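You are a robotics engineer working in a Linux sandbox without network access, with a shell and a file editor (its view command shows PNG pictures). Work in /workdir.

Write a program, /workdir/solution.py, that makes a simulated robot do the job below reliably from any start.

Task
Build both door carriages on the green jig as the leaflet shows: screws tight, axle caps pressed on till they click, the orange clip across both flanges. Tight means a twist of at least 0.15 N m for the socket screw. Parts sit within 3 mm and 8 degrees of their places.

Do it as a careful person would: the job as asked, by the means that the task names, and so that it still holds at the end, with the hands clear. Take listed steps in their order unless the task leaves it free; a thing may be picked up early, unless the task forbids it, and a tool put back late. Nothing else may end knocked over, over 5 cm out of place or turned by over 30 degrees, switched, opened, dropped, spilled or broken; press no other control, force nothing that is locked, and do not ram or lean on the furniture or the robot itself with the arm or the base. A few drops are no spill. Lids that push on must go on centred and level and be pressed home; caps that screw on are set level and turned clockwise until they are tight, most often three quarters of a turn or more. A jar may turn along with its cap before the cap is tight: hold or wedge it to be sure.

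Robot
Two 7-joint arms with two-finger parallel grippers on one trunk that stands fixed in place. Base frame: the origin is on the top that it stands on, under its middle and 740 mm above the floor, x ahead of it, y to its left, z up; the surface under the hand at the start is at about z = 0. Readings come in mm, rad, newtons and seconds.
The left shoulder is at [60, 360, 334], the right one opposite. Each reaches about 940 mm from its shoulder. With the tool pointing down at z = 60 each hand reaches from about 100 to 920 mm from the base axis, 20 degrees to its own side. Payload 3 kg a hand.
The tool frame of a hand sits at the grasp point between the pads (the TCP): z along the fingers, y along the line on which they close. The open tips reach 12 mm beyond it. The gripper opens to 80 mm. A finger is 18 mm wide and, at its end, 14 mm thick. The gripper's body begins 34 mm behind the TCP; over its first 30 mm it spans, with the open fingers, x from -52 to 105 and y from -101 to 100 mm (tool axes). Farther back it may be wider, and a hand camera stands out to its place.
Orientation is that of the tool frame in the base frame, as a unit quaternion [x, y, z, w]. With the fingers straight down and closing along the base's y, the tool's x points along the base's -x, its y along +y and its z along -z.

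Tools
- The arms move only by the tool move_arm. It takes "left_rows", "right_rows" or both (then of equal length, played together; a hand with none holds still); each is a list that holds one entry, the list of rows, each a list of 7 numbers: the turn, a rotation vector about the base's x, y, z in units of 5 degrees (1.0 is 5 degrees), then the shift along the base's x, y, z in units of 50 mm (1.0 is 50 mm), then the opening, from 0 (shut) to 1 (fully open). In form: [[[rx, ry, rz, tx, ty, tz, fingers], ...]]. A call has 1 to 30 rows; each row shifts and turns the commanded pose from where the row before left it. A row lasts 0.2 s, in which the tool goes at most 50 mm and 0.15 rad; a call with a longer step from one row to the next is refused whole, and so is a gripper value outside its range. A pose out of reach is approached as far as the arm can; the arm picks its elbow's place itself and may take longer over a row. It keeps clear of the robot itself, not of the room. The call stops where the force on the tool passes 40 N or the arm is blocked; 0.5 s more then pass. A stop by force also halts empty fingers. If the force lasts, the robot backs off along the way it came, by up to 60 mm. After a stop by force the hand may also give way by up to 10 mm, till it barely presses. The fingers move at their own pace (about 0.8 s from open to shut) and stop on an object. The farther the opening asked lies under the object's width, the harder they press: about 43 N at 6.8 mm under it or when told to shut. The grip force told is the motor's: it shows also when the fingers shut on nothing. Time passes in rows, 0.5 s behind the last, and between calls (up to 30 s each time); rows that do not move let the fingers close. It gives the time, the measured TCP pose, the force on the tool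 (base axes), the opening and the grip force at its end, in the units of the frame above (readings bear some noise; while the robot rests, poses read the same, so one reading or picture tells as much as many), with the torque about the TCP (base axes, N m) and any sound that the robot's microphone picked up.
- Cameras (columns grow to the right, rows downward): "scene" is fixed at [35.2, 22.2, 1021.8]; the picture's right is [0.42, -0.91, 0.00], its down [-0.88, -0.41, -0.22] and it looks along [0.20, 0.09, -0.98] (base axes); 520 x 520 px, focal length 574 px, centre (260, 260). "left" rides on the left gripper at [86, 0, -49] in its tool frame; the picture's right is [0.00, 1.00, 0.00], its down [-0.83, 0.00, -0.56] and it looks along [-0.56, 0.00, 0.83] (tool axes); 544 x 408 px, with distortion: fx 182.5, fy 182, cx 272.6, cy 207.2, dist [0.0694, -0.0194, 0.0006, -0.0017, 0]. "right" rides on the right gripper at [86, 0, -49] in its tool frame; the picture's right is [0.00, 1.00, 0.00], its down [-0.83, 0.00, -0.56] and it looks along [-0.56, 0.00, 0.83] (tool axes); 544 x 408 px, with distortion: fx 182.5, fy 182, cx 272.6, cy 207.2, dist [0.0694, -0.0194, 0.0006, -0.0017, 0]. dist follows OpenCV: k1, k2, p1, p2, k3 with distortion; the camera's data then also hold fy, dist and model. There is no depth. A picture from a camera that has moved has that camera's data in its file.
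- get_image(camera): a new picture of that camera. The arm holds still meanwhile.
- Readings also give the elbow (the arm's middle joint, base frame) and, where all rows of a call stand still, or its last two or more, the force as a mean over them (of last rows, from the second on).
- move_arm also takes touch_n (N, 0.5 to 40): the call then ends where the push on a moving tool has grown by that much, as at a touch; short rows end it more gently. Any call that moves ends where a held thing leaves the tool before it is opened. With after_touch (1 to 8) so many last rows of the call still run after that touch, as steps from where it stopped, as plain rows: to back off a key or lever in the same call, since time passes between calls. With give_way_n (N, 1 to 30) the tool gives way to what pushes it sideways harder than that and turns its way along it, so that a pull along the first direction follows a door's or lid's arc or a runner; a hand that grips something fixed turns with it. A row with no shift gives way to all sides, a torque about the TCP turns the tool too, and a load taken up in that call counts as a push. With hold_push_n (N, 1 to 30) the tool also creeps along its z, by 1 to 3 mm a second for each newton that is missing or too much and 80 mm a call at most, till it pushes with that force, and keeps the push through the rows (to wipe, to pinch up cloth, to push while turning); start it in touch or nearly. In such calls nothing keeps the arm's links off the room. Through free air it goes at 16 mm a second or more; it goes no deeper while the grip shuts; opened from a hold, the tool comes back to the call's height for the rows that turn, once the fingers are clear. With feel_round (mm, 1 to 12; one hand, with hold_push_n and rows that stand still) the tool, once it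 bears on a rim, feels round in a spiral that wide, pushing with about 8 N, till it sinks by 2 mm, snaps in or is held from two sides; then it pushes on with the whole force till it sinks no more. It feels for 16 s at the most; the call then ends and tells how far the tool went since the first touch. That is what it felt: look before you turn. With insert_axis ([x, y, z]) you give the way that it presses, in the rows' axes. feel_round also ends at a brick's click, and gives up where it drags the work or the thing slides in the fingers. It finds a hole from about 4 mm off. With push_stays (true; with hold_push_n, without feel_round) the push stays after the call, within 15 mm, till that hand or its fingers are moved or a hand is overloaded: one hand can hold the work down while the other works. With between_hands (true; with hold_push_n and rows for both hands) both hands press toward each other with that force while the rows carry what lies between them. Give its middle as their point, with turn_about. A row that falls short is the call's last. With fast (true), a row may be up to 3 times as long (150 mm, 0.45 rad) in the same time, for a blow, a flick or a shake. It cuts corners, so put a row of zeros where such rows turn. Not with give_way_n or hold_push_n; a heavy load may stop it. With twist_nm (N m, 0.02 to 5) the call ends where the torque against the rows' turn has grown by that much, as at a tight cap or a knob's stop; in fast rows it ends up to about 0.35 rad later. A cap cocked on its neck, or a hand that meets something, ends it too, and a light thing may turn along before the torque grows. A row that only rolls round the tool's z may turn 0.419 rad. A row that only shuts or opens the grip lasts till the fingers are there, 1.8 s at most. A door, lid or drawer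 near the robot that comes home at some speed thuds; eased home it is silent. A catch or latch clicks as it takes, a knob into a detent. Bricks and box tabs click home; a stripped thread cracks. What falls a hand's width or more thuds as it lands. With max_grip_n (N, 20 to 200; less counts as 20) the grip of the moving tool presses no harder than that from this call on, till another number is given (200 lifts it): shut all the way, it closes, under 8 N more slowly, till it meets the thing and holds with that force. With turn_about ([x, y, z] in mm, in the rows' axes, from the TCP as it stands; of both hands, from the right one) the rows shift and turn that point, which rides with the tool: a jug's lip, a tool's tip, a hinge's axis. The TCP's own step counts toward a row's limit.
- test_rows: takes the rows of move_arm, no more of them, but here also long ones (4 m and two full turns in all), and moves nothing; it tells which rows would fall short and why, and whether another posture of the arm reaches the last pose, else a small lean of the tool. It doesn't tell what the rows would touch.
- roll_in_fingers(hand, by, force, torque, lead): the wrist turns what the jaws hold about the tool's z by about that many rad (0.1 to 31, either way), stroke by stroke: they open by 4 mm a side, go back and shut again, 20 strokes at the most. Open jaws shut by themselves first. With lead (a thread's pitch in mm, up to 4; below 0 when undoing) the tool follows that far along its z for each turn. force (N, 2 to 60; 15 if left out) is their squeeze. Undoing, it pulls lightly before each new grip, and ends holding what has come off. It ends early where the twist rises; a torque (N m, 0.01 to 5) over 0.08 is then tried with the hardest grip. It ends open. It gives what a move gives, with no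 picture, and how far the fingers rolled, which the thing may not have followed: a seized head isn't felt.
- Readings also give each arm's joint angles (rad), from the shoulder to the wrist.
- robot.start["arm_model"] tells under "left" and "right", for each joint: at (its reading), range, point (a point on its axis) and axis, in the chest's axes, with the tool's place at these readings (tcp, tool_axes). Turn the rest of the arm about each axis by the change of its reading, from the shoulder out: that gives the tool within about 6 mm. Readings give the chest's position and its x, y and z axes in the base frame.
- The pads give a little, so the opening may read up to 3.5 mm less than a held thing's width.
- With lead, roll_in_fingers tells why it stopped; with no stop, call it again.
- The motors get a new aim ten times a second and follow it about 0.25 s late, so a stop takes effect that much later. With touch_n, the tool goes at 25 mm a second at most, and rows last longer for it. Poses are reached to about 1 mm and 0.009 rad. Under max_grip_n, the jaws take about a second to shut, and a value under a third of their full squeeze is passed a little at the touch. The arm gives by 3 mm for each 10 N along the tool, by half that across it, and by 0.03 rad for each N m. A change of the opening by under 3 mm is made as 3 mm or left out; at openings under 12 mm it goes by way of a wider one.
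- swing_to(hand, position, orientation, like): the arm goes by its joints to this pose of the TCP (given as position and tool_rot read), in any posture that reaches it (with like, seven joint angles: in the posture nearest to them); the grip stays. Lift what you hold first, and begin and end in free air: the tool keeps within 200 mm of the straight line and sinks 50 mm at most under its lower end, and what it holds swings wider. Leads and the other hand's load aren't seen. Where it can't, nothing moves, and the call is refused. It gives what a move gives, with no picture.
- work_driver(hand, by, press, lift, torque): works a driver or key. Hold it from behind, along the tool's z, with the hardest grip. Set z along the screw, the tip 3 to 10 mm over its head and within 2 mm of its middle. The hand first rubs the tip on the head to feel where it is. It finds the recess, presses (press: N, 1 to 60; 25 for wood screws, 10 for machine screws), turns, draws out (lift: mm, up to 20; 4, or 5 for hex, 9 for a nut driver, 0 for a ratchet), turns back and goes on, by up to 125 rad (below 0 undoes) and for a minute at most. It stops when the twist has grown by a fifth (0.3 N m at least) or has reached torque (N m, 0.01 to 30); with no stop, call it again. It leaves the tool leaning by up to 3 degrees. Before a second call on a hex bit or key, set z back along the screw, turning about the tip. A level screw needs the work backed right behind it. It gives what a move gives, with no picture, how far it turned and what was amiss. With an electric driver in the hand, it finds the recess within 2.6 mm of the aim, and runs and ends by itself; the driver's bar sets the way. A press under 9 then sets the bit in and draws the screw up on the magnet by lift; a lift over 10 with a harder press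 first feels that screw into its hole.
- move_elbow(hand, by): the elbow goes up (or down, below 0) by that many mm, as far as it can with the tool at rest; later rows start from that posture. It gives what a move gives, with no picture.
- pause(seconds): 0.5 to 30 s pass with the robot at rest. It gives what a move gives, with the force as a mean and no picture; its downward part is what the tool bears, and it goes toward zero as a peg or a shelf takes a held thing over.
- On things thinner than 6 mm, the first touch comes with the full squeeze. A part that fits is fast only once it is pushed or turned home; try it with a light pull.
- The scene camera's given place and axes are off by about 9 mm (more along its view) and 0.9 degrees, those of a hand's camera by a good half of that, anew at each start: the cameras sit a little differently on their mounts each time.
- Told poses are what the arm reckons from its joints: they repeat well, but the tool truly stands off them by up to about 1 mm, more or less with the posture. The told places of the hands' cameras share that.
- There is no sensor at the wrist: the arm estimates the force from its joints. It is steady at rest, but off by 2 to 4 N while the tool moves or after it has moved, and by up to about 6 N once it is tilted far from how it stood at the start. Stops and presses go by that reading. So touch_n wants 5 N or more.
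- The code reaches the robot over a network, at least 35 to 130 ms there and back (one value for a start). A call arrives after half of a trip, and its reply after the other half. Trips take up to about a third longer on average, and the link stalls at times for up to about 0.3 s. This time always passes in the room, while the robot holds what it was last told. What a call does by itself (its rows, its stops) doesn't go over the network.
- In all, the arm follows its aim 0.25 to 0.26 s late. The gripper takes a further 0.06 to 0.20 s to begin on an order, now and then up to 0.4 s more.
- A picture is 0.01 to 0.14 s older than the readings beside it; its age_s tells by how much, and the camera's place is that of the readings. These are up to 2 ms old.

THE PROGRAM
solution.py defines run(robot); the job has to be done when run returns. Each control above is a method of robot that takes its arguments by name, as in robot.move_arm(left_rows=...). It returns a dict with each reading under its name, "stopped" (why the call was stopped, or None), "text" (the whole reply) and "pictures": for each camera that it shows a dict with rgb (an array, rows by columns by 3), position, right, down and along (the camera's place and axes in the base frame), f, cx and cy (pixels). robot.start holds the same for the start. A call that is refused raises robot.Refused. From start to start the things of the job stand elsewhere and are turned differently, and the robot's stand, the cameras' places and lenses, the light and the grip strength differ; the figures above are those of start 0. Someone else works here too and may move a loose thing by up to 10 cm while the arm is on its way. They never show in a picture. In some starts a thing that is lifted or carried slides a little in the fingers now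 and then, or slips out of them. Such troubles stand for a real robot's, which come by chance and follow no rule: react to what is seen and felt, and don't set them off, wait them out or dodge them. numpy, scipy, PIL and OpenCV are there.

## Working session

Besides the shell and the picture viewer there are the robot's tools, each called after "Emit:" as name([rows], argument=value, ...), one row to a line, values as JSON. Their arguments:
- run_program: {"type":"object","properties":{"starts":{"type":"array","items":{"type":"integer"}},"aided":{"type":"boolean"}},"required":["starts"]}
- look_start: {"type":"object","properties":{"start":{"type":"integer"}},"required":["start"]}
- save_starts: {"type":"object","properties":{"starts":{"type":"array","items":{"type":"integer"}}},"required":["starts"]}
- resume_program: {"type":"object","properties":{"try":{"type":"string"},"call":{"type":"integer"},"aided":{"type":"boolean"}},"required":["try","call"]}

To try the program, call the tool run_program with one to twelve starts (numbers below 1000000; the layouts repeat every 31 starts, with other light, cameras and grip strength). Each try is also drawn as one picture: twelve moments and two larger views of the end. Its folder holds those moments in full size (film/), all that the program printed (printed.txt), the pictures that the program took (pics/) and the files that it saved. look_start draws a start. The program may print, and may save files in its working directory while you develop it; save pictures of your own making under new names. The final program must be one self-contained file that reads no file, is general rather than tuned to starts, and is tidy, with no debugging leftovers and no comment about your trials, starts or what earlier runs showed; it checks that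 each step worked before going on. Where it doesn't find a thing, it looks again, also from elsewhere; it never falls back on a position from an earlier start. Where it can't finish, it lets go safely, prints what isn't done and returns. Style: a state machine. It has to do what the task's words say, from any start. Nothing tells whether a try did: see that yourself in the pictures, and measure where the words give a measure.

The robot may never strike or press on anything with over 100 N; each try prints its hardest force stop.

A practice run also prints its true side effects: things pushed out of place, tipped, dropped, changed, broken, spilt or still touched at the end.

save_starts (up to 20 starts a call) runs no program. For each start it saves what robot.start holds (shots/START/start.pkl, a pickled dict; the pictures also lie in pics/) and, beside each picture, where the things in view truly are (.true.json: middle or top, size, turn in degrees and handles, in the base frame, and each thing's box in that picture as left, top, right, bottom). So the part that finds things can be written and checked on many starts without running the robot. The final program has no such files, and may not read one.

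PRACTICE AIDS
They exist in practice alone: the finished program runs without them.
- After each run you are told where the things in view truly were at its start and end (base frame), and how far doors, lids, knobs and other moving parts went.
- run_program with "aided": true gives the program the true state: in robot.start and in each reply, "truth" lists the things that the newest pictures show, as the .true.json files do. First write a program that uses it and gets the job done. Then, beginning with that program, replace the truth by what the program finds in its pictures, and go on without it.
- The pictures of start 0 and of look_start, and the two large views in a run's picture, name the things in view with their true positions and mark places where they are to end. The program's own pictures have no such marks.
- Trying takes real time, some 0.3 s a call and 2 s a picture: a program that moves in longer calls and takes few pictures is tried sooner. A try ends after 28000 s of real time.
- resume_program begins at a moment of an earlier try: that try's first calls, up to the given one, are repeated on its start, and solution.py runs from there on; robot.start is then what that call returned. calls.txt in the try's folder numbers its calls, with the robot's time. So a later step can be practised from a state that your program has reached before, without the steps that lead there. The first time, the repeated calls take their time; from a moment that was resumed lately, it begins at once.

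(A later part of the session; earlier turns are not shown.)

```bash
cd /workdir; cat src/30_camera.py src/40_sight.py
```

```text
# --------------------------------------------------------------------------------------------- cameras

EYE = np.array([86.0, 0.0, -49.0])              # the hand camera in the tool frame
PAD = np.array([-1.4, 46.0, 3.25])              # middle of the dark pad of a fully open finger, in the tool frame
MOUNT_PLAY = np.array([6, 6, 9, 0.008, 0.008, 0.008])      # how far a camera may sit off its told place and axes
FINGER_PIECES = [np.array([(x * side, y, z) for x, y, z in piece for side in (-1, 1)], float) for piece in (
    [(8, 0.5, 11.5), (7, 14, 12), (9, 0.5, -6.5), (9, 16.5, -3)],
    [(9, 4, -7), (9, 17, -3), (11, 10, -24), (11, 26.5, -24)],
    [(11, 6, -23), (11, 26, -23), (11, 3, -36), (11, 27, -36)])]
BODY_EDGE = np.array([19.0, 0.0, -33.0])        # the gripper's body hides the picture from this point down


class Camera:
    """What has been learnt about one hand camera."""

    def __init__(self):
        self.offset = np.zeros(6)               # shift and turn from the told pose, in the camera's axes
        self.told_mount = None                  # the told camera in the told tool frame
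        self.lag = np.zeros(3)                  # from the told places of the tool to those of the camera
        self.shift = np.zeros(3)                # from the camera's told places to those that both arms share
        self.fingers = np.eye(4)                # where the fingers truly are in the told tool frame
        self.tint = None                        # log(red / green) and log(green / blue) of the bare table

    @property
    def mount(self):
        return mount_pose(self.offset)

    def calibrate(self, views):
        """Finds the camera's true mount from the finger pads and from flecks of the table seen in several views."""
        tools, told = np.array([view.told_tool for view in views]), np.array([view.told for view in views])
        terms = np.concatenate([np.tile(np.eye(3), (len(views), 1, 1)), tools[:, :3, :3]], 2).reshape(-1, 6)
        found = np.linalg.lstsq(np.vstack([terms, np.eye(6)[:3] / 2]), np.r_[(told - tools)[:, :3, 3].ravel(), 0, 0, 0])[0]
        turn = Rotation.from_matrix(np.swapaxes(tools[:, :3, :3], 1, 2) @ told[:, :3, :3]).mean()
        self.lag, self.told_mount = found[:3], rigid(found[3:], turn.as_matrix())
        pads = find_pads(views)
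        self.adjust(views, pads, np.empty((0, 6)))
        spots = np.array([(x, y, 0) for x in range(80, 480, 8) for y in range(-440, 440, 8)], float)
        logs = np.log(np.vstack([view.sample(view.rgb, spots[view.shows(spots)]) for view in views]) + 1.0)
        self.tint = np.median(logs[:, :2] - logs[:, 1:], 0)
        for reach in (12, 4):
            self.adjust(views, pads, match_flecks(views, reach))

    def adjust(self, views, pads, matches):
        told, first = np.array([view.told for view in views]), views[0]
        ends = [(told[matches[:, k].astype(int)], first.rays(matches[:, 2 + 2 * k:4 + 2 * k])) for k in (0, 1)]
        tool = inverse(self.told_mount)
        pad_rays = unit(first.rays(pads))

        def pads_off(offset):
            seen = carry(inverse(mount_pose(offset)) @ tool, [PAD * [1, -1, 1], PAD])
            return pad_rays * norm(seen)[:, None] - seen

        def misfit(offset):
            spots = []
            for poses, rays in ends:
                poses = poses @ mount_pose(offset)
                ways = np.einsum('nij,nj->ni', poses[:, :3, :3], rays)
                spots.append(poses[:, :2, 3] - ways[:, :2] * poses[:, 2:3, 3] / ways[:, 2:])
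            return np.r_[(spots[0] - spots[1]).ravel(), 0.4 * pads_off(offset).ravel(), 0.3 * offset / MOUNT_PLAY]

        for loss in ('soft_l1', 'cauchy'):
            self.offset = least_squares(misfit, self.offset, loss=loss, f_scale=0.5, x_scale=MOUNT_PLAY).x
        self.fingers = frame(*pads_off(self.offset).mean(0) @ (inverse(self.mount) @ tool)[:3, :3])
        for view in views:
            view.remount()


def mount_pose(offset):
    return rigid(offset[:3], Rotation.from_rotvec(offset[3:]).as_matrix())


class View:
    """One picture of a hand camera, with the pose of the tool that took it."""

    def __init__(self, camera, picture, told_tool, opening, others=()):
        self.camera, self.rgb, self.told_tool, self.opening = camera, np.asarray(picture['rgb']), told_tool, opening
        self.others = others                    # balls that cover the other arm
        axes = np.array([picture['right'], picture['down'], picture['along']], float).T
        self.told = rigid(picture['position'], Rotation.from_matrix(axes).as_matrix())
        self.lens = np.array([[picture['f'], 0, picture['cx'] - 0.5], [0, picture['fy'], picture['cy'] - 0.5],
                              [0, 0, 1.0]])
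        self.distortion = np.array(picture['dist'], float)
        self.size = np.array(self.rgb.shape[1::-1])
        if camera.told_mount is None:
            camera.told_mount = inverse(told_tool) @ self.told
        self.remount()

    @cached_property
    def smooth(self):
        return cv2.GaussianBlur(np.float32(self.rgb), (0, 0), 0.6)

    @cached_property
    def hues(self):
        """How much redder than green, and how much greener than blue, each pixel is than the bare table."""
        logs = np.log(self.smooth + 3)
        return np.moveaxis(logs[..., :2] - logs[..., 1:] - np.float32(self.camera.tint), 2, 0)

    @cached_property
    def colours(self):
        return {name: np.uint8(255 * fit) for name, fit in sort_colours(self).items()}

    def colour(self, name):
        return self.colours[name] / np.float32(255)

    def remount(self):
        self.pose = shifted(self.told @ self.camera.mount, self.camera.shift)
        self.tool = shifted(self.told @ inverse(self.camera.told_mount) @ self.camera.fingers, self.camera.shift)
        self.eye = self.pose[:3, 3]
        hand = np.zeros(self.rgb.shape[:2], np.uint8)
        for piece, side in itertools.product(FINGER_PIECES, (-1, 1)):
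            self.paint(hand, carry(self.tool, (piece + [0, self.opening / 2, 0]) * [1, side, 1]))
        hand[int(self.project(carry(self.tool, BODY_EDGE))[1]):] = 1
        hand[[0, -1]] = hand[:, [0, -1]] = 1
        self.open = 1 - cv2.dilate(hand, np.ones((5, 5)))          # 1 where the gripper does not hide the room

    def paint(self, mask, corners):
        """Fills the outline of a convex body."""
        outline = cv2.convexHull(np.round(self.project(corners) * 8).astype(np.int32))
        cv2.fillConvexPoly(mask, outline, 1, shift=3)

    def depth(self, points):
        return (points - self.eye) @ self.pose[:3, 2]

    def project(self, points):
        """Column and row of points in the base frame; points far outside the view land outside the picture."""
        local = (points - self.eye) @ self.pose[:3, :3]
        depth = np.maximum(local[..., 2], np.hypot(local[..., 0], local[..., 1]) / 2.2 + 1e-6)
        x, y = local[..., 0] / depth, local[..., 1] / depth
        k1, k2, p1, p2, k3 = self.distortion
        square = x * x + y * y
        swell = 1 + square * (k1 + square * (k2 + square * k3))
        bent = np.stack([x * swell + 2 * p1 * x * y + p2 * (square + 2 * x * x),
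                         y * swell + 2 * p2 * x * y + p1 * (square + 2 * y * y)], -1)
        return bent * self.lens.diagonal()[:2] + self.lens[:2, 2]

    def rays(self, pixels):
        """Directions of pixels in the camera's axes."""
        pixels = np.asarray(pixels, float).reshape(-1, 1, 2)
        if not len(pixels):
            return np.empty((0, 3))
        flat = cv2.undistortPointsIter(pixels, self.lens, self.distortion, None, None, (3, 40, 1e-6))[:, 0]
        return np.c_[flat, np.ones(len(flat))]

    def land(self, pixels, height):
        """Where the rays of pixels come down to a height."""
        ways = self.rays(pixels) @ self.pose[:3, :3].T
        return self.eye + ways * (height - self.eye[2]) / np.minimum(ways[:, 2:], -1e-3)

    def sample(self, image, points):
        columns, rows = np.clip(np.round(self.project(points)), 0, self.size - 1).astype(int).T
        return image[rows, columns]

    def shows(self, points):
        """Which points lie inside the picture and are not behind the gripper."""
        return self.sample(self.open, points) > 0


def find_pads(views):
    """Middles of the two dark finger pads, which keep their place in all views of the open gripper."""
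    grey = np.median([view.rgb.max(2) for view in views], 0)
    found = []
    for side in (-1, 1):
        column, row = views[0].project(carry(views[0].tool, PAD * [1, side, 1])).astype(int)
        window = grey[row - 50:row + 45, column - 50:column + 50]
        level = (np.percentile(window, 3) + 0.45 * np.median(window)) / 1.45
        _, _, stats, middles = cv2.connectedComponentsWithStats((window < level).astype(np.uint8))
        found.append(middles[1 + np.argmax(stats[1:, cv2.CC_STAT_AREA])] + [column - 50, row - 50])
    return np.array(found)


def flatten(view, spots):
    """The table at a grid of spots, as if seen from straight above: its fine grain, and where that shows well."""
    pixels = view.project(spots).astype(np.float32)
    logs = np.log(cv2.GaussianBlur(view.rgb, (0, 0), 2) + np.float32(1))
    bare = np.abs(logs[..., :2] - logs[..., 1:] - view.camera.tint).max(2) < 0.08
    usable = cv2.remap(view.open & bare, pixels, None, cv2.INTER_NEAREST)
    usable &= view.depth(spots) < np.cbrt(view.eye[2] * 420 ** 2)
    grey = cv2.remap(np.log(view.rgb.mean(2, np.float32) + 5), pixels, None, cv2.INTER_CUBIC)
    return (cv2.GaussianBlur(grey, (0, 0), 1.2) - cv2.GaussianBlur(grey, (0, 0), 5),
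            cv2.erode(usable, np.ones((23, 23)), borderValue=0))


def match_flecks(views, reach):
    """Rows of (view, other view, pixel in the one, pixel in the other) that show the same fleck of the table."""
    middle = np.mean([view.eye[1] for view in views])
    spots = np.dstack(np.meshgrid(np.arange(0.0, 580), np.arange(-440, 440) + middle, 0, indexing='ij'))
    flats = [flatten(view, spots) for view in views]
    half, rows = 10 + reach, []
    for first, (grain, usable) in enumerate(flats):
        flecks = cv2.goodFeaturesToTrack(grain, 70, 0.03, 14, mask=usable, blockSize=7)
        for j, i in ([] if flecks is None else flecks[:, 0].astype(int)):
            for second in range(first + 1, len(views)):
                area = flats[second][0][max(i - half, 0):i + half + 1, max(j - half, 0):j + half + 1]
                if not flats[second][1][i, j] or area.shape != (2 * half + 1, 2 * half + 1):
                    continue
                fit = cv2.matchTemplate(area, grain[i - 10:i + 11, j - 10:j + 11], cv2.TM_CCOEFF_NORMED)
                a, b = np.unravel_index(fit.argmax(), fit.shape)
                if fit[a, b] > 0.8 and min(a, b) > 0 and max(a, b) < 2 * reach:
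                    shift = [a + peak(*fit[a - 1:a + 2, b]) - reach, b + peak(*fit[a, b - 1:b + 2]) - reach, 0]
                    rows.append([first, second, *views[first].project(spots[i, j]),
                                 *views[second].project(spots[i, j] + shift)])
    return np.array(rows).reshape(-1, 6)


def peak(before, top, after):
    """Where the top of a parabola through three values lies, from the middle one."""
    return 0.5 * (before - after) / np.minimum(before - 2 * top + after, -1e-9)

# ----------------------------------------------------------------------------------------------- sight

ON_TOP = np.array([4.0, 4.0, 0.01, 1e-4, 1e-4, 0.15])      # play in mm and rad of a thing that rests on a level top
ANYHOW = np.array([4.0, 4.0, 4.0, 0.25, 0.25, 0.25])       # the same for a part that may lie in any way


def ramp(values, none, full):
    return np.clip((values - none) / (full - none), 0, 1)


def sort_colours(view):
    """For each colour of the job, how well each pixel fits it (0 to 1), judged against the bare table."""
    red, yellow = view.hues
    bare = (np.abs(red) < 0.06) & (np.abs(yellow) < 0.06) & (view.open > 0)
    light = view.smooth.max(2)
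    light /= np.median(light[bare]) if bare.sum() > 3000 else 160
    blue, green = ramp(yellow, -0.3, -0.46), ramp(red - yellow, -0.1, -0.24) * ramp(red, -0.14, -0.3)
    crimson = ramp(0.35 * red - yellow, -0.02, 0.06)
    plain = (1 - blue) * (1 - green) * ramp(red, 0.45, 0.3)
    return {'blue': blue, 'green': green, 'paper': ramp(red + yellow, -0.06, -0.16),
            'red': ramp(red, 0.18, 0.48) * crimson * ramp(light, 0.2, 0.3),
            'orange': ramp(red, 0.17, 0.31) * (1 - crimson) * ramp(light, 0.2, 0.3),
            'wood': ramp(red + yellow, 0.03, 0.1),
            'grey': ramp(red + yellow, -0.08, -0.24) * plain * ramp(light, 0.2, 0.35),
            'black': ramp(light, 0.55, 0.3) * np.maximum(plain, ramp(light, 0.2, 0.12))}


def cover(view, things, margin=0):
    """Mask of the pixels that the things take up, and of margin pixels around them."""
    mask = np.zeros_like(view.open)
    for thing in things:
        for solid in thing.kind.solids:
            points = carry(thing.pose, np.vstack([solid.corners, solid.edges(np.full(3, 1000.0))[0]]))
            points = points[view.depth(points) > 10]
            if len(points):
                view.paint(mask, points)
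    return cv2.dilate(mask, np.ones((2 * margin + 1,) * 2))


class Window:
    """A square piece of a picture, scaled so that outlines of one kind of thing are cheap to try in it."""

    def __init__(self, view, kind, colour, usable, middle, slack):
        self.view, self.kind = view, kind
        radius = 1.1 * norm(view.project(middle + kind.radius * ROUND) - view.project(middle)).max()
        self.scale = min(26 / radius, 2.0)
        self.rim = int(np.ceil(max(3, 2.5 * self.scale)))
        self.half, self.slack = int(radius * self.scale) + self.rim + 1, int(slack * self.scale) + 1
        self.centre = view.project(middle)
        warp = np.c_[np.eye(2) * self.scale, self.half + self.slack - self.centre * self.scale]
        size = (2 * (self.half + self.slack) + 1,) * 2
        self.known = cv2.warpAffine(np.float32(usable), warp, size)
        self.votes = cv2.warpAffine((2 * colour - 1) * usable, warp, size)

    def stencil(self, pose):
        """Weights that are positive inside the thing's outline and negative on a band around it."""
        inside = np.zeros((2 * self.half + 1,) * 2, np.uint8)
        pixels = (self.view.project(carry(pose, self.kind.corners)) - self.centre) * self.scale + self.half
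        ends = np.cumsum([len(solid.corners) for solid in self.kind.solids])[:-1]
        for piece in np.split(np.round(pixels * 8).astype(np.int32), ends):
            cv2.fillConvexPoly(inside, cv2.convexHull(piece), 1, shift=3)
        band = cv2.dilate(inside, cv2.getStructuringElement(cv2.MORPH_ELLIPSE, (2 * self.rim + 1,) * 2)) - inside
        return np.float32(inside / max(inside.sum(), 1) - band / max(band.sum(), 1)) / 2

    def scores(self, pose):
        """The score of the outline at each place in the window."""
        return cv2.matchTemplate(self.votes, self.stencil(pose), cv2.TM_CCORR)

    def places(self, points):
        """Rows and columns of those scores that have the middle of the window's thing at the points."""
        places = np.round((self.view.project(points) - self.centre) * self.scale).clip(-self.slack, self.slack)
        return tuple(places.astype(int).T[::-1] + self.slack)

    def slide(self, pose):
        """The best score of the outline anywhere in the window, and the pixel that the thing's middle is then at."""
        _, best, _, place = cv2.minMaxLoc(self.scores(pose))
        return best, self.view.project(carry(pose, self.kind.middle)) + (np.array(place) - self.slack) / self.scale

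    def rate(self, pose):
        """How well the colour fills the outline and ends at it (1 at best), and the share of it that is in view."""
        stencil, inner = self.stencil(pose), slice(self.slack, -self.slack)
        shown = (np.abs(stencil) * self.known[inner, inner]).sum()
        return (stencil * self.votes[inner, inner]).sum() / max(shown, 0.2), shown


ROUND = unit(np.array([way for way in itertools.product((-1, 0, 1), repeat=3) if any(way)], float))


def rate(view, thing, usable):
    return Window(view, thing.kind, view.colour(thing.kind.colour), usable, thing.middle, 0).rate(thing.pose)


def search(view, kind, colour, usable, spot, slack):
    """Poses, near the spot of the thing's middle, at which its outline best fits the colour; one for each half turn."""
    def posed(middle, yaw):
        pose = frame(yaw=yaw) @ kind.rest
        return shifted(pose, middle - carry(pose, kind.middle))

    window, period = Window(view, kind, colour, usable, spot, slack), 360 if kind is SCREW else kind.period
    yaws = np.arange(0, period, 15.0) if period else np.zeros(1)
    results = [window.slide(posed(spot, yaw)) for yaw in yaws]
    best = int(np.argmax([score for score, _ in results]))
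    if results[best][0] < 0.3:
        return []
    middle = view.land(results[best][1], spot[2])[0]
    window = Window(view, kind, colour, usable, middle, 4 + slack / 6)
    poses = []
    for flip in (0, 180) if period == 360 else (0,):
        near = yaws[best] + flip + (np.arange(-16, 17, 4.0) if period else np.zeros(1))
        (_, pixel), yaw = max(((window.slide(posed(middle, yaw)), yaw) for yaw in near), key=lambda pair: pair[0][0])
        poses.append(posed(view.land(pixel, spot[2])[0], yaw))
    return poses


def visible_edges(view, thing, blockers):
    """Points on the thing's edges that the view shows, and the edges' directions, in the thing's frame."""
    eye = carry(inverse(thing.pose), view.eye)
    pieces = [solid.edges(eye) for solid in thing.kind.solids] + thing.kind.rings
    points, tangents = (np.vstack(column) for column in zip(*pieces))
    world = carry(thing.pose, points)
    shown = view.shows(world) & ~thing.hides(world, view.eye)
    sight = unit(thing.middle - view.eye)
    for other in blockers:
        if norm(np.cross(other.middle - view.eye, sight)) < other.kind.radius + thing.kind.radius:
            shown &= ~other.hides(world, view.eye)
    return points[shown], tangents[shown]


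def find_edges(view, pixels, normals, reach):
    """How far along each normal the nearest strong edge of the picture lies, and a weight for it."""
    steps = np.arange(-reach - 0.75, reach + 0.76, 0.25)
    line = pixels[:, None] + steps[:, None] * normals[:, None]
    beside = normals[:, None, ::-1] * [-0.8, 0.8]
    profile = sum(cv2.remap(view.smooth, np.float32(line + beside * side), None, cv2.INTER_CUBIC) for side in BOTH) / 2
    slope, steps = norm(profile[:, 4:] - profile[:, :-4]), steps[2:-2]
    inner = slope[:, 1:-1]
    crests = inner * (inner >= slope[:, :-2]) * (inner >= slope[:, 2:])
    best, every = np.argmax(np.sqrt(crests) * np.exp(-0.7 * (steps[1:-1] / reach) ** 2), 1), np.arange(len(pixels))
    offsets = steps[best + 1] + 0.25 * peak(*(slope[every, best + k] for k in range(3))).clip(-1, 1)
    shade = np.maximum(170 / (profile.mean((1, 2)) + 60), 1)
    return offsets, ramp(crests[every, best] * shade, 6, 26)


def find_outline(view, thing, pixels, normals, reach):
    """How far along each normal the thing's colour ends, and a weight that is 0 off its outline."""
    def read(image, steps):
        return cv2.remap(image, np.float32(pixels[:, None] + steps[:, None] * normals[:, None]), None, cv2.INTER_LINEAR)

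    steps = np.arange(-reach - 1.5, reach + 1.51, 0.25)
    outward = np.round(read(np.float32(cover(view, [thing])), np.array([-1.8, 1.8])) @ [1, -1])
    sums = np.cumsum(read(2 * view.colour(thing.kind.colour) - 1, steps) * outward[:, None], 1)
    best, top = np.argmax(sums - 0.05 * np.abs(steps), 1), sums.max(1)
    return steps[best] + 0.125, ramp(np.minimum(top, top - sums[:, -1]), 0.5, 4)


def fit_edges(thing, views, play, blockers=(), axes=np.eye(3), rough=(), fine=(2.5, 1.5, 1.5)):
    """Moves the thing, within its play along and about the axes, until its edges lie on those in the views.

    It looks for the outline of its colour within the rough reaches (pixels), then for all its edges within the
    fine ones.  Gives the pose and the share of the edges that the pictures bear out.
    """
    pose, moved, support = thing.pose, np.zeros(6), 0.0
    for stage, reach in enumerate([*rough, *fine]):
        if stage in (0, len(rough)):
            seen = [(view, *visible_edges(view, Thing(thing.kind, pose), blockers)) for view in views]
            seen = [entry for entry in seen if len(entry[1]) > 5]
        if not seen:
            return pose, 0.0
        middle, rows = carry(pose, thing.kind.middle), []
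        for view, points, tangents in seen:
            world = carry(pose, points)
            ways = np.stack([tangents @ pose[:3, :3].T, *(np.broadcast_to(axis, world.shape) for axis in axes.T),
                             *(np.cross(axis, world - middle) for axis in axes.T)])
            pixels = view.project(world)
            flow = (view.project(world + 1e-3 * ways) - pixels) / 1e-3
            normals = unit(flow[0])[:, ::-1] * [-1, 1]
            found = (find_outline(view, Thing(thing.kind, pose), pixels, normals, reach) if stage < len(rough)
                     else find_edges(view, pixels, normals, reach))
            rows.append(((flow[1:] * normals).sum(2).T, *found))
        slopes, offsets, strengths = (np.concatenate(column) for column in zip(*rows))
        step = np.zeros(6)
        for _ in range(4):
            weights = strengths / (1 + ((offsets - slopes @ step) / (0.35 * reach)) ** 2)
            step = np.linalg.solve((slopes.T * weights) @ slopes + np.diag(play ** -2.0),
                                   (slopes.T * weights) @ offsets - moved / play ** 2)
        turn = Rotation.from_rotvec(axes @ step[3:]).as_matrix()
        pose, moved = rigid(middle + axes @ step[:3] - turn @ middle, turn) @ pose, moved + step
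        support = np.mean(strengths * np.exp(-((offsets - slopes @ step) / 0.8) ** 2))
    return pose, support


@dataclass
class Sighting:
    thing: Thing
    outline: float                              # how well the colour fits the outline
    shown: float                                # the share of the outline that is in view
    support: float                              # the share of the edges that the picture bears out

    @property
    def score(self):
        return self.outline + self.support

    @property
    def sound(self):
        return self.outline > 0.5 and self.shown > 0.55 and self.score > 0.9 and self.thing.doubt < 15


def blobs(mask):
    """The pixels of each patch of a mask."""
    _, labels, stats, _ = cv2.connectedComponentsWithStats(mask)
    return [np.argwhere(labels == label)[:, ::-1] for label in 1 + np.flatnonzero(stats[1:, cv2.CC_STAT_AREA] > 12)]


def blob_spot(view, kind, pixels, ground, least):
    """Where the middle of a thing that shows at these pixels would be; None if they cannot show such a thing."""
    spot = view.land(pixels.mean(0), ground(view, pixels.mean(0)) + carry(kind.rest, kind.middle)[2])[0]
    reach = norm(spot - view.eye)
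    area = np.prod(np.sort(kind.size)[1:]) * (view.lens[0, 0] / max(view.depth(spot), 1)) ** 2
    return spot if reach < 470 and view.eye[2] - spot[2] > 0.33 * reach and least < len(pixels) / area < 5 else None


def spot_things(view, kind, usable, ground, blockers=()):
    """All things of a kind that the view shows lying in their usual way."""
    colour, usable, found = view.colour(kind.colour), usable.copy(), []
    for pixels in blobs(cv2.morphologyEx(np.uint8(colour > 0.5) & usable, cv2.MORPH_CLOSE, np.ones((3, 3)))):
        for _ in range(3):
            best, floor, spot = None, ground(view, pixels.mean(0)), blob_spot(view, kind, pixels, ground, 0.15)
            if spot is None:
                break
            for pose in search(view, kind, colour, usable, spot, np.ptp(pixels, axis=0).max() / 2.5):
                pose, support = fit_edges(Thing(kind, pose), [view], ON_TOP, blockers, rough=(8, 4))
                outline, shown = rate(view, Thing(kind, pose), usable)
                thing = Thing(kind, pose, (norm(spot - view.eye) / 200 / max(shown * min(2 * support, 1), 0.1)) ** 2)
                if ground(view, view.project(thing.middle)) == floor and (not best or outline + support > best.score):
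                    best = Sighting(thing, outline, shown, support)
            if best is None or best.outline < 0.3 or best.shown < 0.4:
                break
            found.append(best)
            usable &= 1 - cover(view, [best.thing], 1)
            pixels = pixels[usable[pixels[:, 1], pixels[:, 0]] > 0]
            if len(pixels) < 12:
                break
    return found


def rank_turns(kind, sights, middle, reach, step):
    """For turns of all sorts, the pose near the middle whose outline best fits the colour; the best first."""
    grid = middle + np.stack(np.meshgrid(*[np.arange(-reach, reach + 0.1, step)] * 3), -1).reshape(-1, 3)
    grid = grid[grid[:, 2] > 0.3 * kind.size.min()]
    windows = [Window(view, kind, colour, usable, middle, 1.6 * reach * view.lens[0, 0] / norm(middle - view.eye))
               for view, colour, usable in sights]
    places, found = [window.places(grid) for window in windows], []
    pitches = range(0, 61, 15) if kind is BRACKET else range(0, 181, 30)
    for pitch, yaw, spin in itertools.product(pitches, range(0, 360, 15), range(0, kind.period or 1, 90)):
        if pitch % 180 or spin == 0 and yaw < max(kind.period, 1):
            turn = frame(yaw=yaw, pitch=pitch) @ frame(yaw=spin) @ frame(*-kind.middle)
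            scores = sum(window.scores(shifted(turn, middle))[place] for window, place in zip(windows, places))
            found.append((scores.max(), shifted(turn, grid[scores.argmax()])))
    return [pose for _, pose in sorted(found, key=lambda entry: -entry[0])]


def wrong_way_up(thing, views):
    """How far (0 to 1) the views fail to show a dark opening in the thing's underside, or show one on its top."""
    doubts = []
    for view in views if thing.kind.hollow else []:
        facing = unit(thing.middle - view.eye) @ thing.pose[:3, 2]
        face = thing.pose @ frame(z=thing.kind.size[2] * (facing < 0))
        inner, rim = (view.sample(view.smooth, carry(face, points))[:, 0].mean() + 5 for points in thing.kind.hollow)
        dark = ramp(1 - inner / rim, 0.05, 0.3)
        doubts.append(ramp(abs(facing), 0.1, 0.45) * (dark if facing < 0 else 1 - dark))
    return sum(doubts) / len(views)


def locate(kind, sights, spot, blockers):
    """A part that lies in any way near the spot, from sights (view, colour, usable pixels) of it from several sides."""
    def fitted(pose):
        pose, support = fit_edges(Thing(kind, pose), views, ANYHOW, blockers, rough=() if kind is WHEEL else (4,),
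                                  fine=(3, 2, 1.5, 1.5))
        thing = Thing(kind, pose)
        outline, shown = np.mean([Window(view, kind, colour, usable, thing.middle, 0).rate(pose)
                                  for view, colour, usable in sights], 0)
        return Sighting(thing, outline, shown, support * (1 - wrong_way_up(thing, views)))

    views, starts = [view for view, _, _ in sights], []
    rough = rank_turns(kind, sights, spot * [1, 1, 0] + 27 * UP, 27, 3)[0]
    axes = slice(0 if kind.period else 2, 3)
    for pose in rank_turns(kind, sights, carry(rough, kind.middle), 6, 1.5):
        if len(starts) < (16 if kind.period else 40) and all(np.abs(pose - other)[:3, axes].max() > 0.35 for other in starts):
            starts.append(pose)
    found = sorted(map(fitted, starts), key=lambda seen: -seen.score)[:3]
    if kind is not BRACKET:
        flips = [frame(*kind.middle, roll=roll) @ frame(*-kind.middle) for roll in (0, 90, 180, 270)]
        found += [fitted(seen.thing.pose @ flip) for seen in found for flip in flips]
    return max(found, key=lambda seen: seen.score)


def settled(thing, right=False):
    """A part with the way that it lies worked out: in its usual way on the table (or taken to fall so), or astray."""
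    kind, pose = thing.kind, thing.pose
    if kind is WHEEL and pose[2, 2] < 0:
        pose = pose @ frame(z=kind.size[2], roll=180)
    if not kind.period:
        pose = pose @ frame(yaw=np.degrees(np.arctan2(-pose[2, 1], -pose[2, 0])))
    floor = max(thing.skin[:, 2].min(), 0)
    if right or floor < 3 and pose[2, :3] @ kind.rest[2, :3] > np.cos(np.radians(12 if kind.radius < 20 else 4)):
        usual = frame(yaw=heading(pose @ inverse(kind.rest))) @ kind.rest
        return Thing(kind, shifted(usual, (thing.middle - carry(usual, kind.middle)) * [1, 1, 0]), 0.5)
    return Thing(kind, pose, astray=shifted(pose, [*-thing.middle[:2], -floor]))
```

```bash
cd /workdir; cat src/50_chain.py src/55_room.py
```

```text
# ------------------------------------------------------------------------------------------ kinematics

def ball_row(start, end, radius, count):
    return [(*point, radius) for point in np.linspace(start, end, count)]


def finger_points():
    """Outline of the finger on the +y side, for a shut gripper."""
    points = [(x, y, TIP) for x in np.linspace(-9, 9, 4) for y in np.linspace(0, 14.5, 4)]
    for z, inner, outer in ((8, 0, 15.5), (3, 0, 16.5), (-3, 0, 18), (-10, 5, 21), (-18, 10, 25), (-27, 10, 26)):
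        middle = (inner + outer) / 2
        points += [(x, y, z) for x in (-9, 9) for y in (inner, middle, outer)] + [(0, outer, z)]
    return np.array(points, float)


TIP = 12.7                      # how far the finger tips reach beyond the TCP
FINGER = finger_points()
PALM = np.array(                # gripper body, camera and wrist flange as balls in the tool frame
    [ball for x in (-15, 15) for z in (-51, -78, -105) for ball in ball_row((x, -85, z), (x, 85, z), 17, 8)]
    + ball_row((-36, -25, -56), (-36, 25, -56), 17, 3) + ball_row((-36, -25, -85), (-36, 25, -85), 17, 3)
    + ball_row((90, -8, -48), (90, 8, -48), 17, 2) + ball_row((72, 0, -70), (42, 0, -98), 14, 3)
    + ball_row((45, -45, -135), (45, 45, -135), 30, 3) + ball_row((0, 0, -140), (0, 0, -240), 50, 4))


class Chain:
    """Kinematics of one arm; all methods work on stacks of postures."""

    def __init__(self, model, chest, sign):
        self.sign = sign
        self.rest = np.array(model['at'])
        self.low, self.high = np.array(model['range']).T
        self.points = np.array(model['point']) + chest
        self.axes = unit(np.array(model['axis']))
        self.cross = np.cross(np.eye(3)[None], self.axes[:, None])
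        self.tool = rigid(np.array(model['tcp']) + chest,
                          Rotation.from_matrix(np.array(model['tool_axes']).T).as_matrix())
        self.shoulder = self.points[0]

    def forward(self, joints):
        """Tool poses, and a point and the direction of each joint's axis."""
        angles = (joints - self.rest)[:, :, None, None]
        turns = np.eye(3) + np.sin(angles) * self.cross + (1 - np.cos(angles)) * (self.cross @ self.cross)
        pose = np.tile(np.eye(4), (len(joints), 1, 1))
        rotation, shift = pose[:, :3, :3], pose[:, :3, 3]
        points, axes = np.empty((2, len(joints), 7, 3))
        for k in range(7):
            points[:, k] = rotation @ self.points[k] + shift
            axes[:, k] = rotation @ self.axes[k]
            rotation[:] = rotation @ turns[:, k]
            shift[:] = points[:, k] - rotation @ self.points[k]
        return pose @ self.tool, points, axes

    def step_toward(self, joints, goals, damping):
        """Least joint motion toward the goals, the projector onto the arm's free motion, and the error left."""
        pose, points, axes = self.forward(joints)
        error = np.hstack([(goals[:, :3, 3] - pose[:, :3, 3]) / 1000, turn_between(pose, goals)])
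        columns = np.concatenate([np.cross(axes, pose[:, None, :3, 3] - points) / 1000, axes], axis=2)
        jacobian = columns.transpose(0, 2, 1)
        pseudo = columns @ np.linalg.inv(jacobian @ columns + damping * np.eye(6))
        return (pseudo @ error[..., None])[..., 0], np.eye(7) - pseudo @ jacobian, error

    def guess(self, goals):
        """A posture with the elbow up that is near the one for each goal."""
        wrist = goals[:, :3, 3] - 207 * goals[:, :3, 2] - self.shoulder
        azimuth = np.arctan2(wrist[:, 1], wrist[:, 0])
        yaw = np.arctan2(-goals[:, 0, 1], goals[:, 1, 1])
        reach = np.clip((norm(wrist[:, :2]) - 300) / 500, 0, 1)
        middle = (self.low[6] + self.high[6]) / 2
        roll = (self.sign * (azimuth - yaw) - middle + np.pi) % (2 * np.pi) - np.pi + middle
        zero = np.zeros(len(goals))
        return np.stack([self.sign * azimuth, reach - 0.1, zero, 2.9 - 1.7 * reach, zero, 0.3 + 0.7 * reach, roll], 1)

    def solve(self, goals, seeds=None, swivel=0.0):
        """Postures with the elbow up that reach the goals, and whether they do so inside the joints' ranges."""
        joints = self.guess(goals) if seeds is None else np.array(seeds, float)
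        spare = np.array([0.1, 0.1, 0.1, 0.03, 0.15, 0.12, 0.15])
        for round_ in range(14):
            step, free, error = self.step_toward(joints, goals, 1e-3 if round_ < 6 else 1e-5)
            if round_ < 10:
                step -= np.clip(free[:, :, 2] * (joints[:, 2] - swivel)[:, None] / (free[:, 2, 2:3] + 0.05), -0.3, 0.3)
            step /= np.maximum(1, np.abs(step).max(1) / 0.6)[:, None]
            joints = np.clip(joints + step, self.low - 0.4, self.high + [0.4, 0.4, 0.4, 0.1, 0.4, 0.4, 0.4])
        inside = ((joints > self.low + spare) & (joints < self.high - spare)).all(1)
        return joints, inside & (norm(error[:, :3]) < 5e-4) & (norm(error[:, 3:]) < 5e-3)

    def track(self, joints, poses):
        """The postures that the robot takes when it follows the poses from the given posture."""
        joints, postures = joints[None], []
        for pose in poses:
            for share in (0.5, 1.0, 1.0):
                joints = joints + share * self.step_toward(joints, pose[None], 1e-6)[0]
            postures.append(joints[0])
        return np.array(postures)

    def limbs(self, joints):
        """Tool poses, and balls (x, y, z, radius) that cover shoulder, upper arm, forearm and wrist."""
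        pose, points, axes = self.forward(joints)
        shoulder, upper, elbow, wrist = points[:, 0], points[:, 2], points[:, 3], points[:, 4]
        along, side = self.sign * axes[:, 4], self.sign * axes[:, 5]
        rows = ((shoulder - 62 * axes[:, 1], shoulder + 62 * axes[:, 1], 62, 3),
                (shoulder, upper, 60, 6),
                (elbow - 58 * axes[:, 3], elbow + 58 * axes[:, 3], 58, 3),
                (wrist - 384 * along, wrist - 220 * along, 58, 4),
                (wrist - 190 * along + 50 * side, wrist - 50 * along + 90 * side, 42, 4),
                (wrist, wrist + 80 * side, 52, 3))
        balls = [np.c_[start + (end - start) * s, np.full(len(joints), radius)]
                 for start, end, radius, count in rows for s in np.linspace(0, 1, count)]
        return pose, np.stack(balls, 1)


# ------------------------------------------------------------------------------------------------ room

FAR = 30.0                      # clearances are worked out up to this distance
UNSEEN = Kind('unseen things', [Box((-100, -900, 0), (900, 900, 108))])
UNSEEN_LEAFLET = Kind('unseen leaflet', [Box((0, -700, -300), (400, 700, 310))])


class Room:
    """What is known of the things around the robot, and how much room they leave to an arm."""

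    def __init__(self):
        self.arms, self.working = [], None
        self.body = [Thing(POST, frame()), Thing(MAST, frame(-12, 0, 103, pitch=-10.5))]
        self.fixtures = [Thing(UNSEEN, frame()), Thing(UNSEEN_LEAFLET, frame(470) @ LEAN)]
        self.jig = None
        self.loose = []                         # parts that lie about
        self.fitted = []                        # parts that are in their places on the jig
        self.traces = []                        # spots near which a part went missing
        self.mirages = []                       # what was taken for a part and turned out to be none

    @property
    def things(self):
        return self.fixtures + self.loose + self.fitted + ([self.jig] if self.jig else [])

    @property
    def obstacles(self):
        return self.things + self.body + [arm.foot for arm in self.arms]

    def learn_fixtures(self, views):
        """Finds the jig, the leaflet and the key in its holder; tells whether they were all there."""
        jig, key = find_fixture(JIG, views), find_fixture(KEY, views)
        leaflet = find_leaflet(views)
        if jig is None or leaflet is None:
            return False
        for camera in {view.camera for view in views}:
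            own = [view for view in views if view.camera is camera]
            camera.shift = camera.shift + (jig.pose - fit_edges(jig, own, ON_TOP, rough=(3,))[0])[:3, 3] * [1, 1, 0]
        for view in views:
            view.remount()
        if jig.pose[0, 1] < 0:
            jig.pose = jig.pose @ frame(yaw=180)            # the side for the flanges is marked toward the robot
        self.jig, upright = jig, leaflet.pose @ inverse(LEAN)
        self.fixtures = [leaflet, Thing(STAND, upright), Thing(WALL, frame(upright[0, 3])), Thing(TABS, jig.pose)]
        if key is None:
            return False
        near = sorted(views, key=lambda view: norm(view.eye - key.middle))[:6]
        fits = [fit_edges(Thing(HOLDER, key.pose @ frame(yaw=yaw)), near, ON_TOP / 2, [key], fine=(5, 3, 2, 1.5))
                for yaw in (0, 180)]
        self.fixtures += [key, Thing(HOLDER, max(fits, key=lambda fit: fit[1])[0])]
        return True

    def ground(self, view, pixel):
        """Height of the top that a thing seen at this pixel lies on."""
        for thing in self.things:
            if thing.kind in (JIG, BRACKET, BLOCK, CLIP, WHEEL, HOLDER) and thing not in self.fitted:
                base = thing.kind.solids[-1 if thing.kind is WHEEL else 0]
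                top = carry(thing.pose, base.corners)[:, 2].max()
                spot = view.land(pixel, top + 5)[0] - 5 * UP
                if base.distance(carry(inverse(thing.pose), spot)) < 1.5:
                    return top
        return 0.0

    def usable(self, view, parts):
        """Mask of the pixels that show neither the robot nor the fixtures nor these parts."""
        hidden = cover(view, self.fixtures + self.body + parts + [arm.foot for arm in self.arms], 2)
        for ball in view.others:
            points = ball[:3] + ball[3] * ROUND
            if view.depth(points).min() > 10:
                view.paint(hidden, points)
        return view.open & (1 - hidden)

    def observe(self, view):
        """Brings the list of loose parts up to date with a picture; gives the parts that it shows."""
        strays = [thing for thing in self.loose if thing.astray is not None]
        usable, shown = self.usable(view, self.fitted + strays), []
        for kind in PARTS:
            known = [thing for thing in self.loose if thing.kind is kind and thing not in strays]
            solid = [thing for thing in self.things if thing.kind is not kind]
            ground = self.ground if kind is SCREW else self.table_or_jig
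            sightings = [seen for seen in spot_things(view, kind, usable, ground, solid)
                         if seen.sound and not (kind is SCREW and beyond_table(view, seen.thing))]
            for seen in sorted(sightings, key=lambda seen: -seen.score):
                same = min(known, key=lambda thing: norm(thing.middle - seen.thing.middle), default=None)
                apart = np.inf if same is None else norm(same.middle - seen.thing.middle)
                if apart > max(0.7 * kind.radius, 24 * (kind is SCREW)) + 3:
                    self.suspect(seen.thing)
                    shown.append(seen.thing)
                    continue
                if seen.thing.doubt < 1.2 * same.doubt or apart > 2 + 2 * seen.thing.doubt:
                    alike = [seen.thing.pose @ frame(yaw=yaw) for yaw in range(0, 360, kind.period or 360)]
                    same.pose, same.doubt = min(alike, key=lambda pose: gap(pose, same.pose)[1]), seen.thing.doubt
                known.remove(same)
                shown.append(same)
            for thing in known:
                if self.is_gone(thing, view, usable):
                    self.loose.remove(thing)
                    self.traces.append(thing.middle)
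            if kind is BRACKET:
                usable &= 1 - cover(view, [thing for thing in shown if thing.kind is kind]) * (view.colour('black') < 0.2)
        return shown

    def suspect(self, thing):
        """Notes something that may be a part, for a closer look."""
        if all(other.kind is not thing.kind or norm(other.middle - thing.middle) > 20 for other in self.mirages):
            thing.checked = False
            self.loose.append(thing)

    def find_clue(self, view, kind):
        """Notes the largest patch of a kind's colour that no known thing accounts for."""
        _, colour, usable = self.sight(view, kind)
        count = len(self.loose)
        patches = blobs(cv2.morphologyEx(np.uint8(colour > 0.5) & usable, cv2.MORPH_OPEN, np.ones((3, 3))))
        for pixels in sorted(patches, key=len, reverse=True):
            spot = blob_spot(view, kind, pixels, self.table_or_jig, 0.22)
            if spot is not None and len(self.loose) == count:
                thing = Thing(kind, shifted(kind.rest, spot - carry(kind.rest, kind.middle)))
                if not beyond_table(view, thing):
                    self.suspect(thing)

    def sight(self, view, kind):
        """The view, its fit to the colour of a kind, and the pixels in which a lost part of that kind would show."""
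        colour, parts = view.colour(kind.colour), self.loose + self.fitted
        alike = [part for part in parts if part.kind is kind or (kind, part.kind) == (BRACKET, WHEEL)]
        usable = self.usable(view, alike)
        if kind is WHEEL:                       # it is a little yellower than the steel, where there is no glare
            usable &= view.smooth.min(2) < 235
            steel = cover(view, [part for part in parts if part.kind is BRACKET]) & usable & (colour > 0.5)
            if steel.sum() > 200:
                warmth = view.hues.sum(0)
                colour = colour * ramp(warmth - np.median(warmth[steel > 0]), 0.03, 0.075)
        solid = binary_fill_holes(cv2.morphologyEx(np.uint8(colour > 0.5), cv2.MORPH_OPEN, np.ones((3, 3))))
        return view, np.maximum(colour, solid & (colour <= 0.5)), usable

    def refit(self, thing, view, play, rough=(), axes=np.eye(3)):
        """The thing's pose in a close view, and how well the view bears out its edges and its colour."""
        held = [Thing(arm.load.kind, view.tool @ arm.load.pose) for arm in self.arms if arm.load]
        blockers = [other for other in self.things + held if other is not thing and gap(other.pose, thing.pose)[0] > 0.01]
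        pose, support = fit_edges(thing, [view], play, blockers, axes, rough)
        return Sighting(Thing(thing.kind, pose), *rate(view, Thing(thing.kind, pose), view.open), support)

    def table_or_jig(self, view, pixel):
        top = self.jig.kind.solids[0]
        on_jig = top.distance(carry(inverse(self.jig.pose), view.land(pixel, top.high[2] + 6)[0] - 6 * UP)) < 0.1
        return top.high[2] if on_jig else 0.0

    def is_gone(self, thing, view, usable):
        """Whether the view looks well at the thing's place and does not show it there."""
        if norm(thing.middle - view.eye) > 330 or not view.shows(thing.middle[None])[0]:
            return False
        others = [other for other in self.loose if other is not thing and other.hides(thing.middle[None], view.eye)[0]]
        outline, shown = rate(view, thing, usable)
        return not others and shown > 0.7 and outline < (0.4 if norm(thing.middle - view.eye) < 200 else 0.1)

    @staticmethod
    def hand_balls(opening, load):
        """Fingers, carried part and gripper in the tool frame, swollen by the room that each of them needs."""
        finger = FINGER + [0, opening / 2, 0]
        small = [finger, finger * [1, -1, 1]] + ([] if load is None else [load.skin[::len(load.kind.skin) // 70 + 1]])
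        small = np.vstack(small)
        return np.c_[small, np.full(len(small), 1.0)], PALM + [0, 0, 0, 3]

    def clearance(self, arm, joints, opening, load=None, skip=(), slack=0.0):
        """For each posture, the room left around the arm in mm; below 0 it is too close to something.

        An arm that is not the one at work is judged as if the other arm had been parked for it.
        The margin that it keeps from its own links is less by the slack.
        """
        poses, limbs = arm.chain.limbs(joints)
        small, palm = self.hand_balls(opening, load)
        hand = np.vstack([small, palm])
        centres = np.concatenate([carry(poses, hand[:, :3]), limbs[:, :, :3]], 1)
        radii = np.r_[hand[:, 3], limbs[0, :, 3] + 5]
        big = slice(len(small), None)
        room = np.full(centres.shape[:2], FAR)
        room[:, big] = np.minimum(centres[:, big, 2] - radii[big], FAR)
        room[:, :len(small)][centres[:, :len(small), 2] < -0.5] = -FAR
        for thing in self.obstacles:
            if thing in skip:
                continue
            reach = thing.kind.radius + thing.kind.margin + radii + FAR
            near = ((centres - thing.middle) ** 2).sum(-1) < reach ** 2
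            if thing is arm.foot:
                near[:, len(hand):len(hand) + 16] = False
            if near.any():
                left = thing.distance(centres[near]) - np.broadcast_to(radii, near.shape)[near]
                room[near] = np.minimum(room[near], left + slack * (thing is arm.foot))
        least = room.min(1)
        palms = slice(len(small), len(hand))
        apart = norm(centres[:, palms, None] - limbs[:, None, :9, :3]) - radii[palms, None] - limbs[0, :9, 3]
        least = np.minimum(least, apart.min((1, 2)) - 16 + slack)
        for other in self.arms:
            if other is not arm:
                balls = other.balls(other.parking if other is self.working else other.joints)
                balls = balls[norm(balls[:, None, :3] - centres[:, -30::2].reshape(-1, 3)).min(1) < 330]
                if len(balls):
                    apart = norm(centres[:, big, None] - balls[:, :3]) - radii[big, None] - balls[:, 3]
                    least = np.minimum(least, apart.min((1, 2)) - 15)
        return least


def beyond_table(view, thing):
    """Whether what looks like a thing on the table has the grey floor around it."""
    around = thing.middle + (thing.kind.radius + 10) * ROUND[ROUND[:, 2] == 0]
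    floor = view.sample(np.maximum(view.colour('grey'), view.colour('black')), around)[view.shows(around)]
    return thing.middle[2] < 10 and floor.sum() > 0.55 * len(floor)


def find_fixture(kind, views):
    """The one thing of its kind that stands on the table, fitted to all views."""
    sightings = [seen for view in views for seen in spot_things(view, kind, view.open, lambda *_: 0.0)]
    best = sorted(sightings, key=lambda seen: -seen.score * seen.shown)[:3]
    fits = [fit_edges(seen.thing, views, ON_TOP, rough=(6, 3)) for seen in best if seen.outline > 0.6]
    return Thing(kind, max(fits, key=lambda fit: fit[1])[0]) if fits else None


def find_leaflet(views):
    """The leaflet, from where its paper ends at the bottom and at the sides."""
    across, up = np.linspace(-190, 190, 16), np.linspace(30, 130, 4)
    inside = carry(LEAN, [(0, y, 14) for y in across] + [(0, 196 * side, z) for z in up for side in BOTH])
    outside = np.vstack([[(-14, y, 0) for y in across], carry(LEAN, [(0, 224 * side, z) for z in up for side in BOTH])])
    places = np.array([(x, y, 0) for x in range(440, 660, 8) for y in range(-340, 400, 12)], float)
    votes = np.zeros(len(places))
    for view in views:
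        if view.eye[0] > 250 and view.pose[0, 2] > 0.1:
            image = (2 * view.colour('paper') - 1) * view.open
            for points, sign in ((inside, 1), (outside, -1)):
                votes += sign * view.sample(image, (places[:, None] + points).reshape(-1, 3)).reshape(len(places), -1).sum(1)
    if votes.max() < 40:
        return None
    start = Thing(LEAFLET, frame(*places[votes.argmax()]) @ LEAN)
    near = [view for view in views if norm(view.eye - start.pose[:3, 3]) < 480]
    return Thing(LEAFLET, fit_edges(start, near, ON_TOP * 2, rough=(14, 8, 4), fine=())[0])
```

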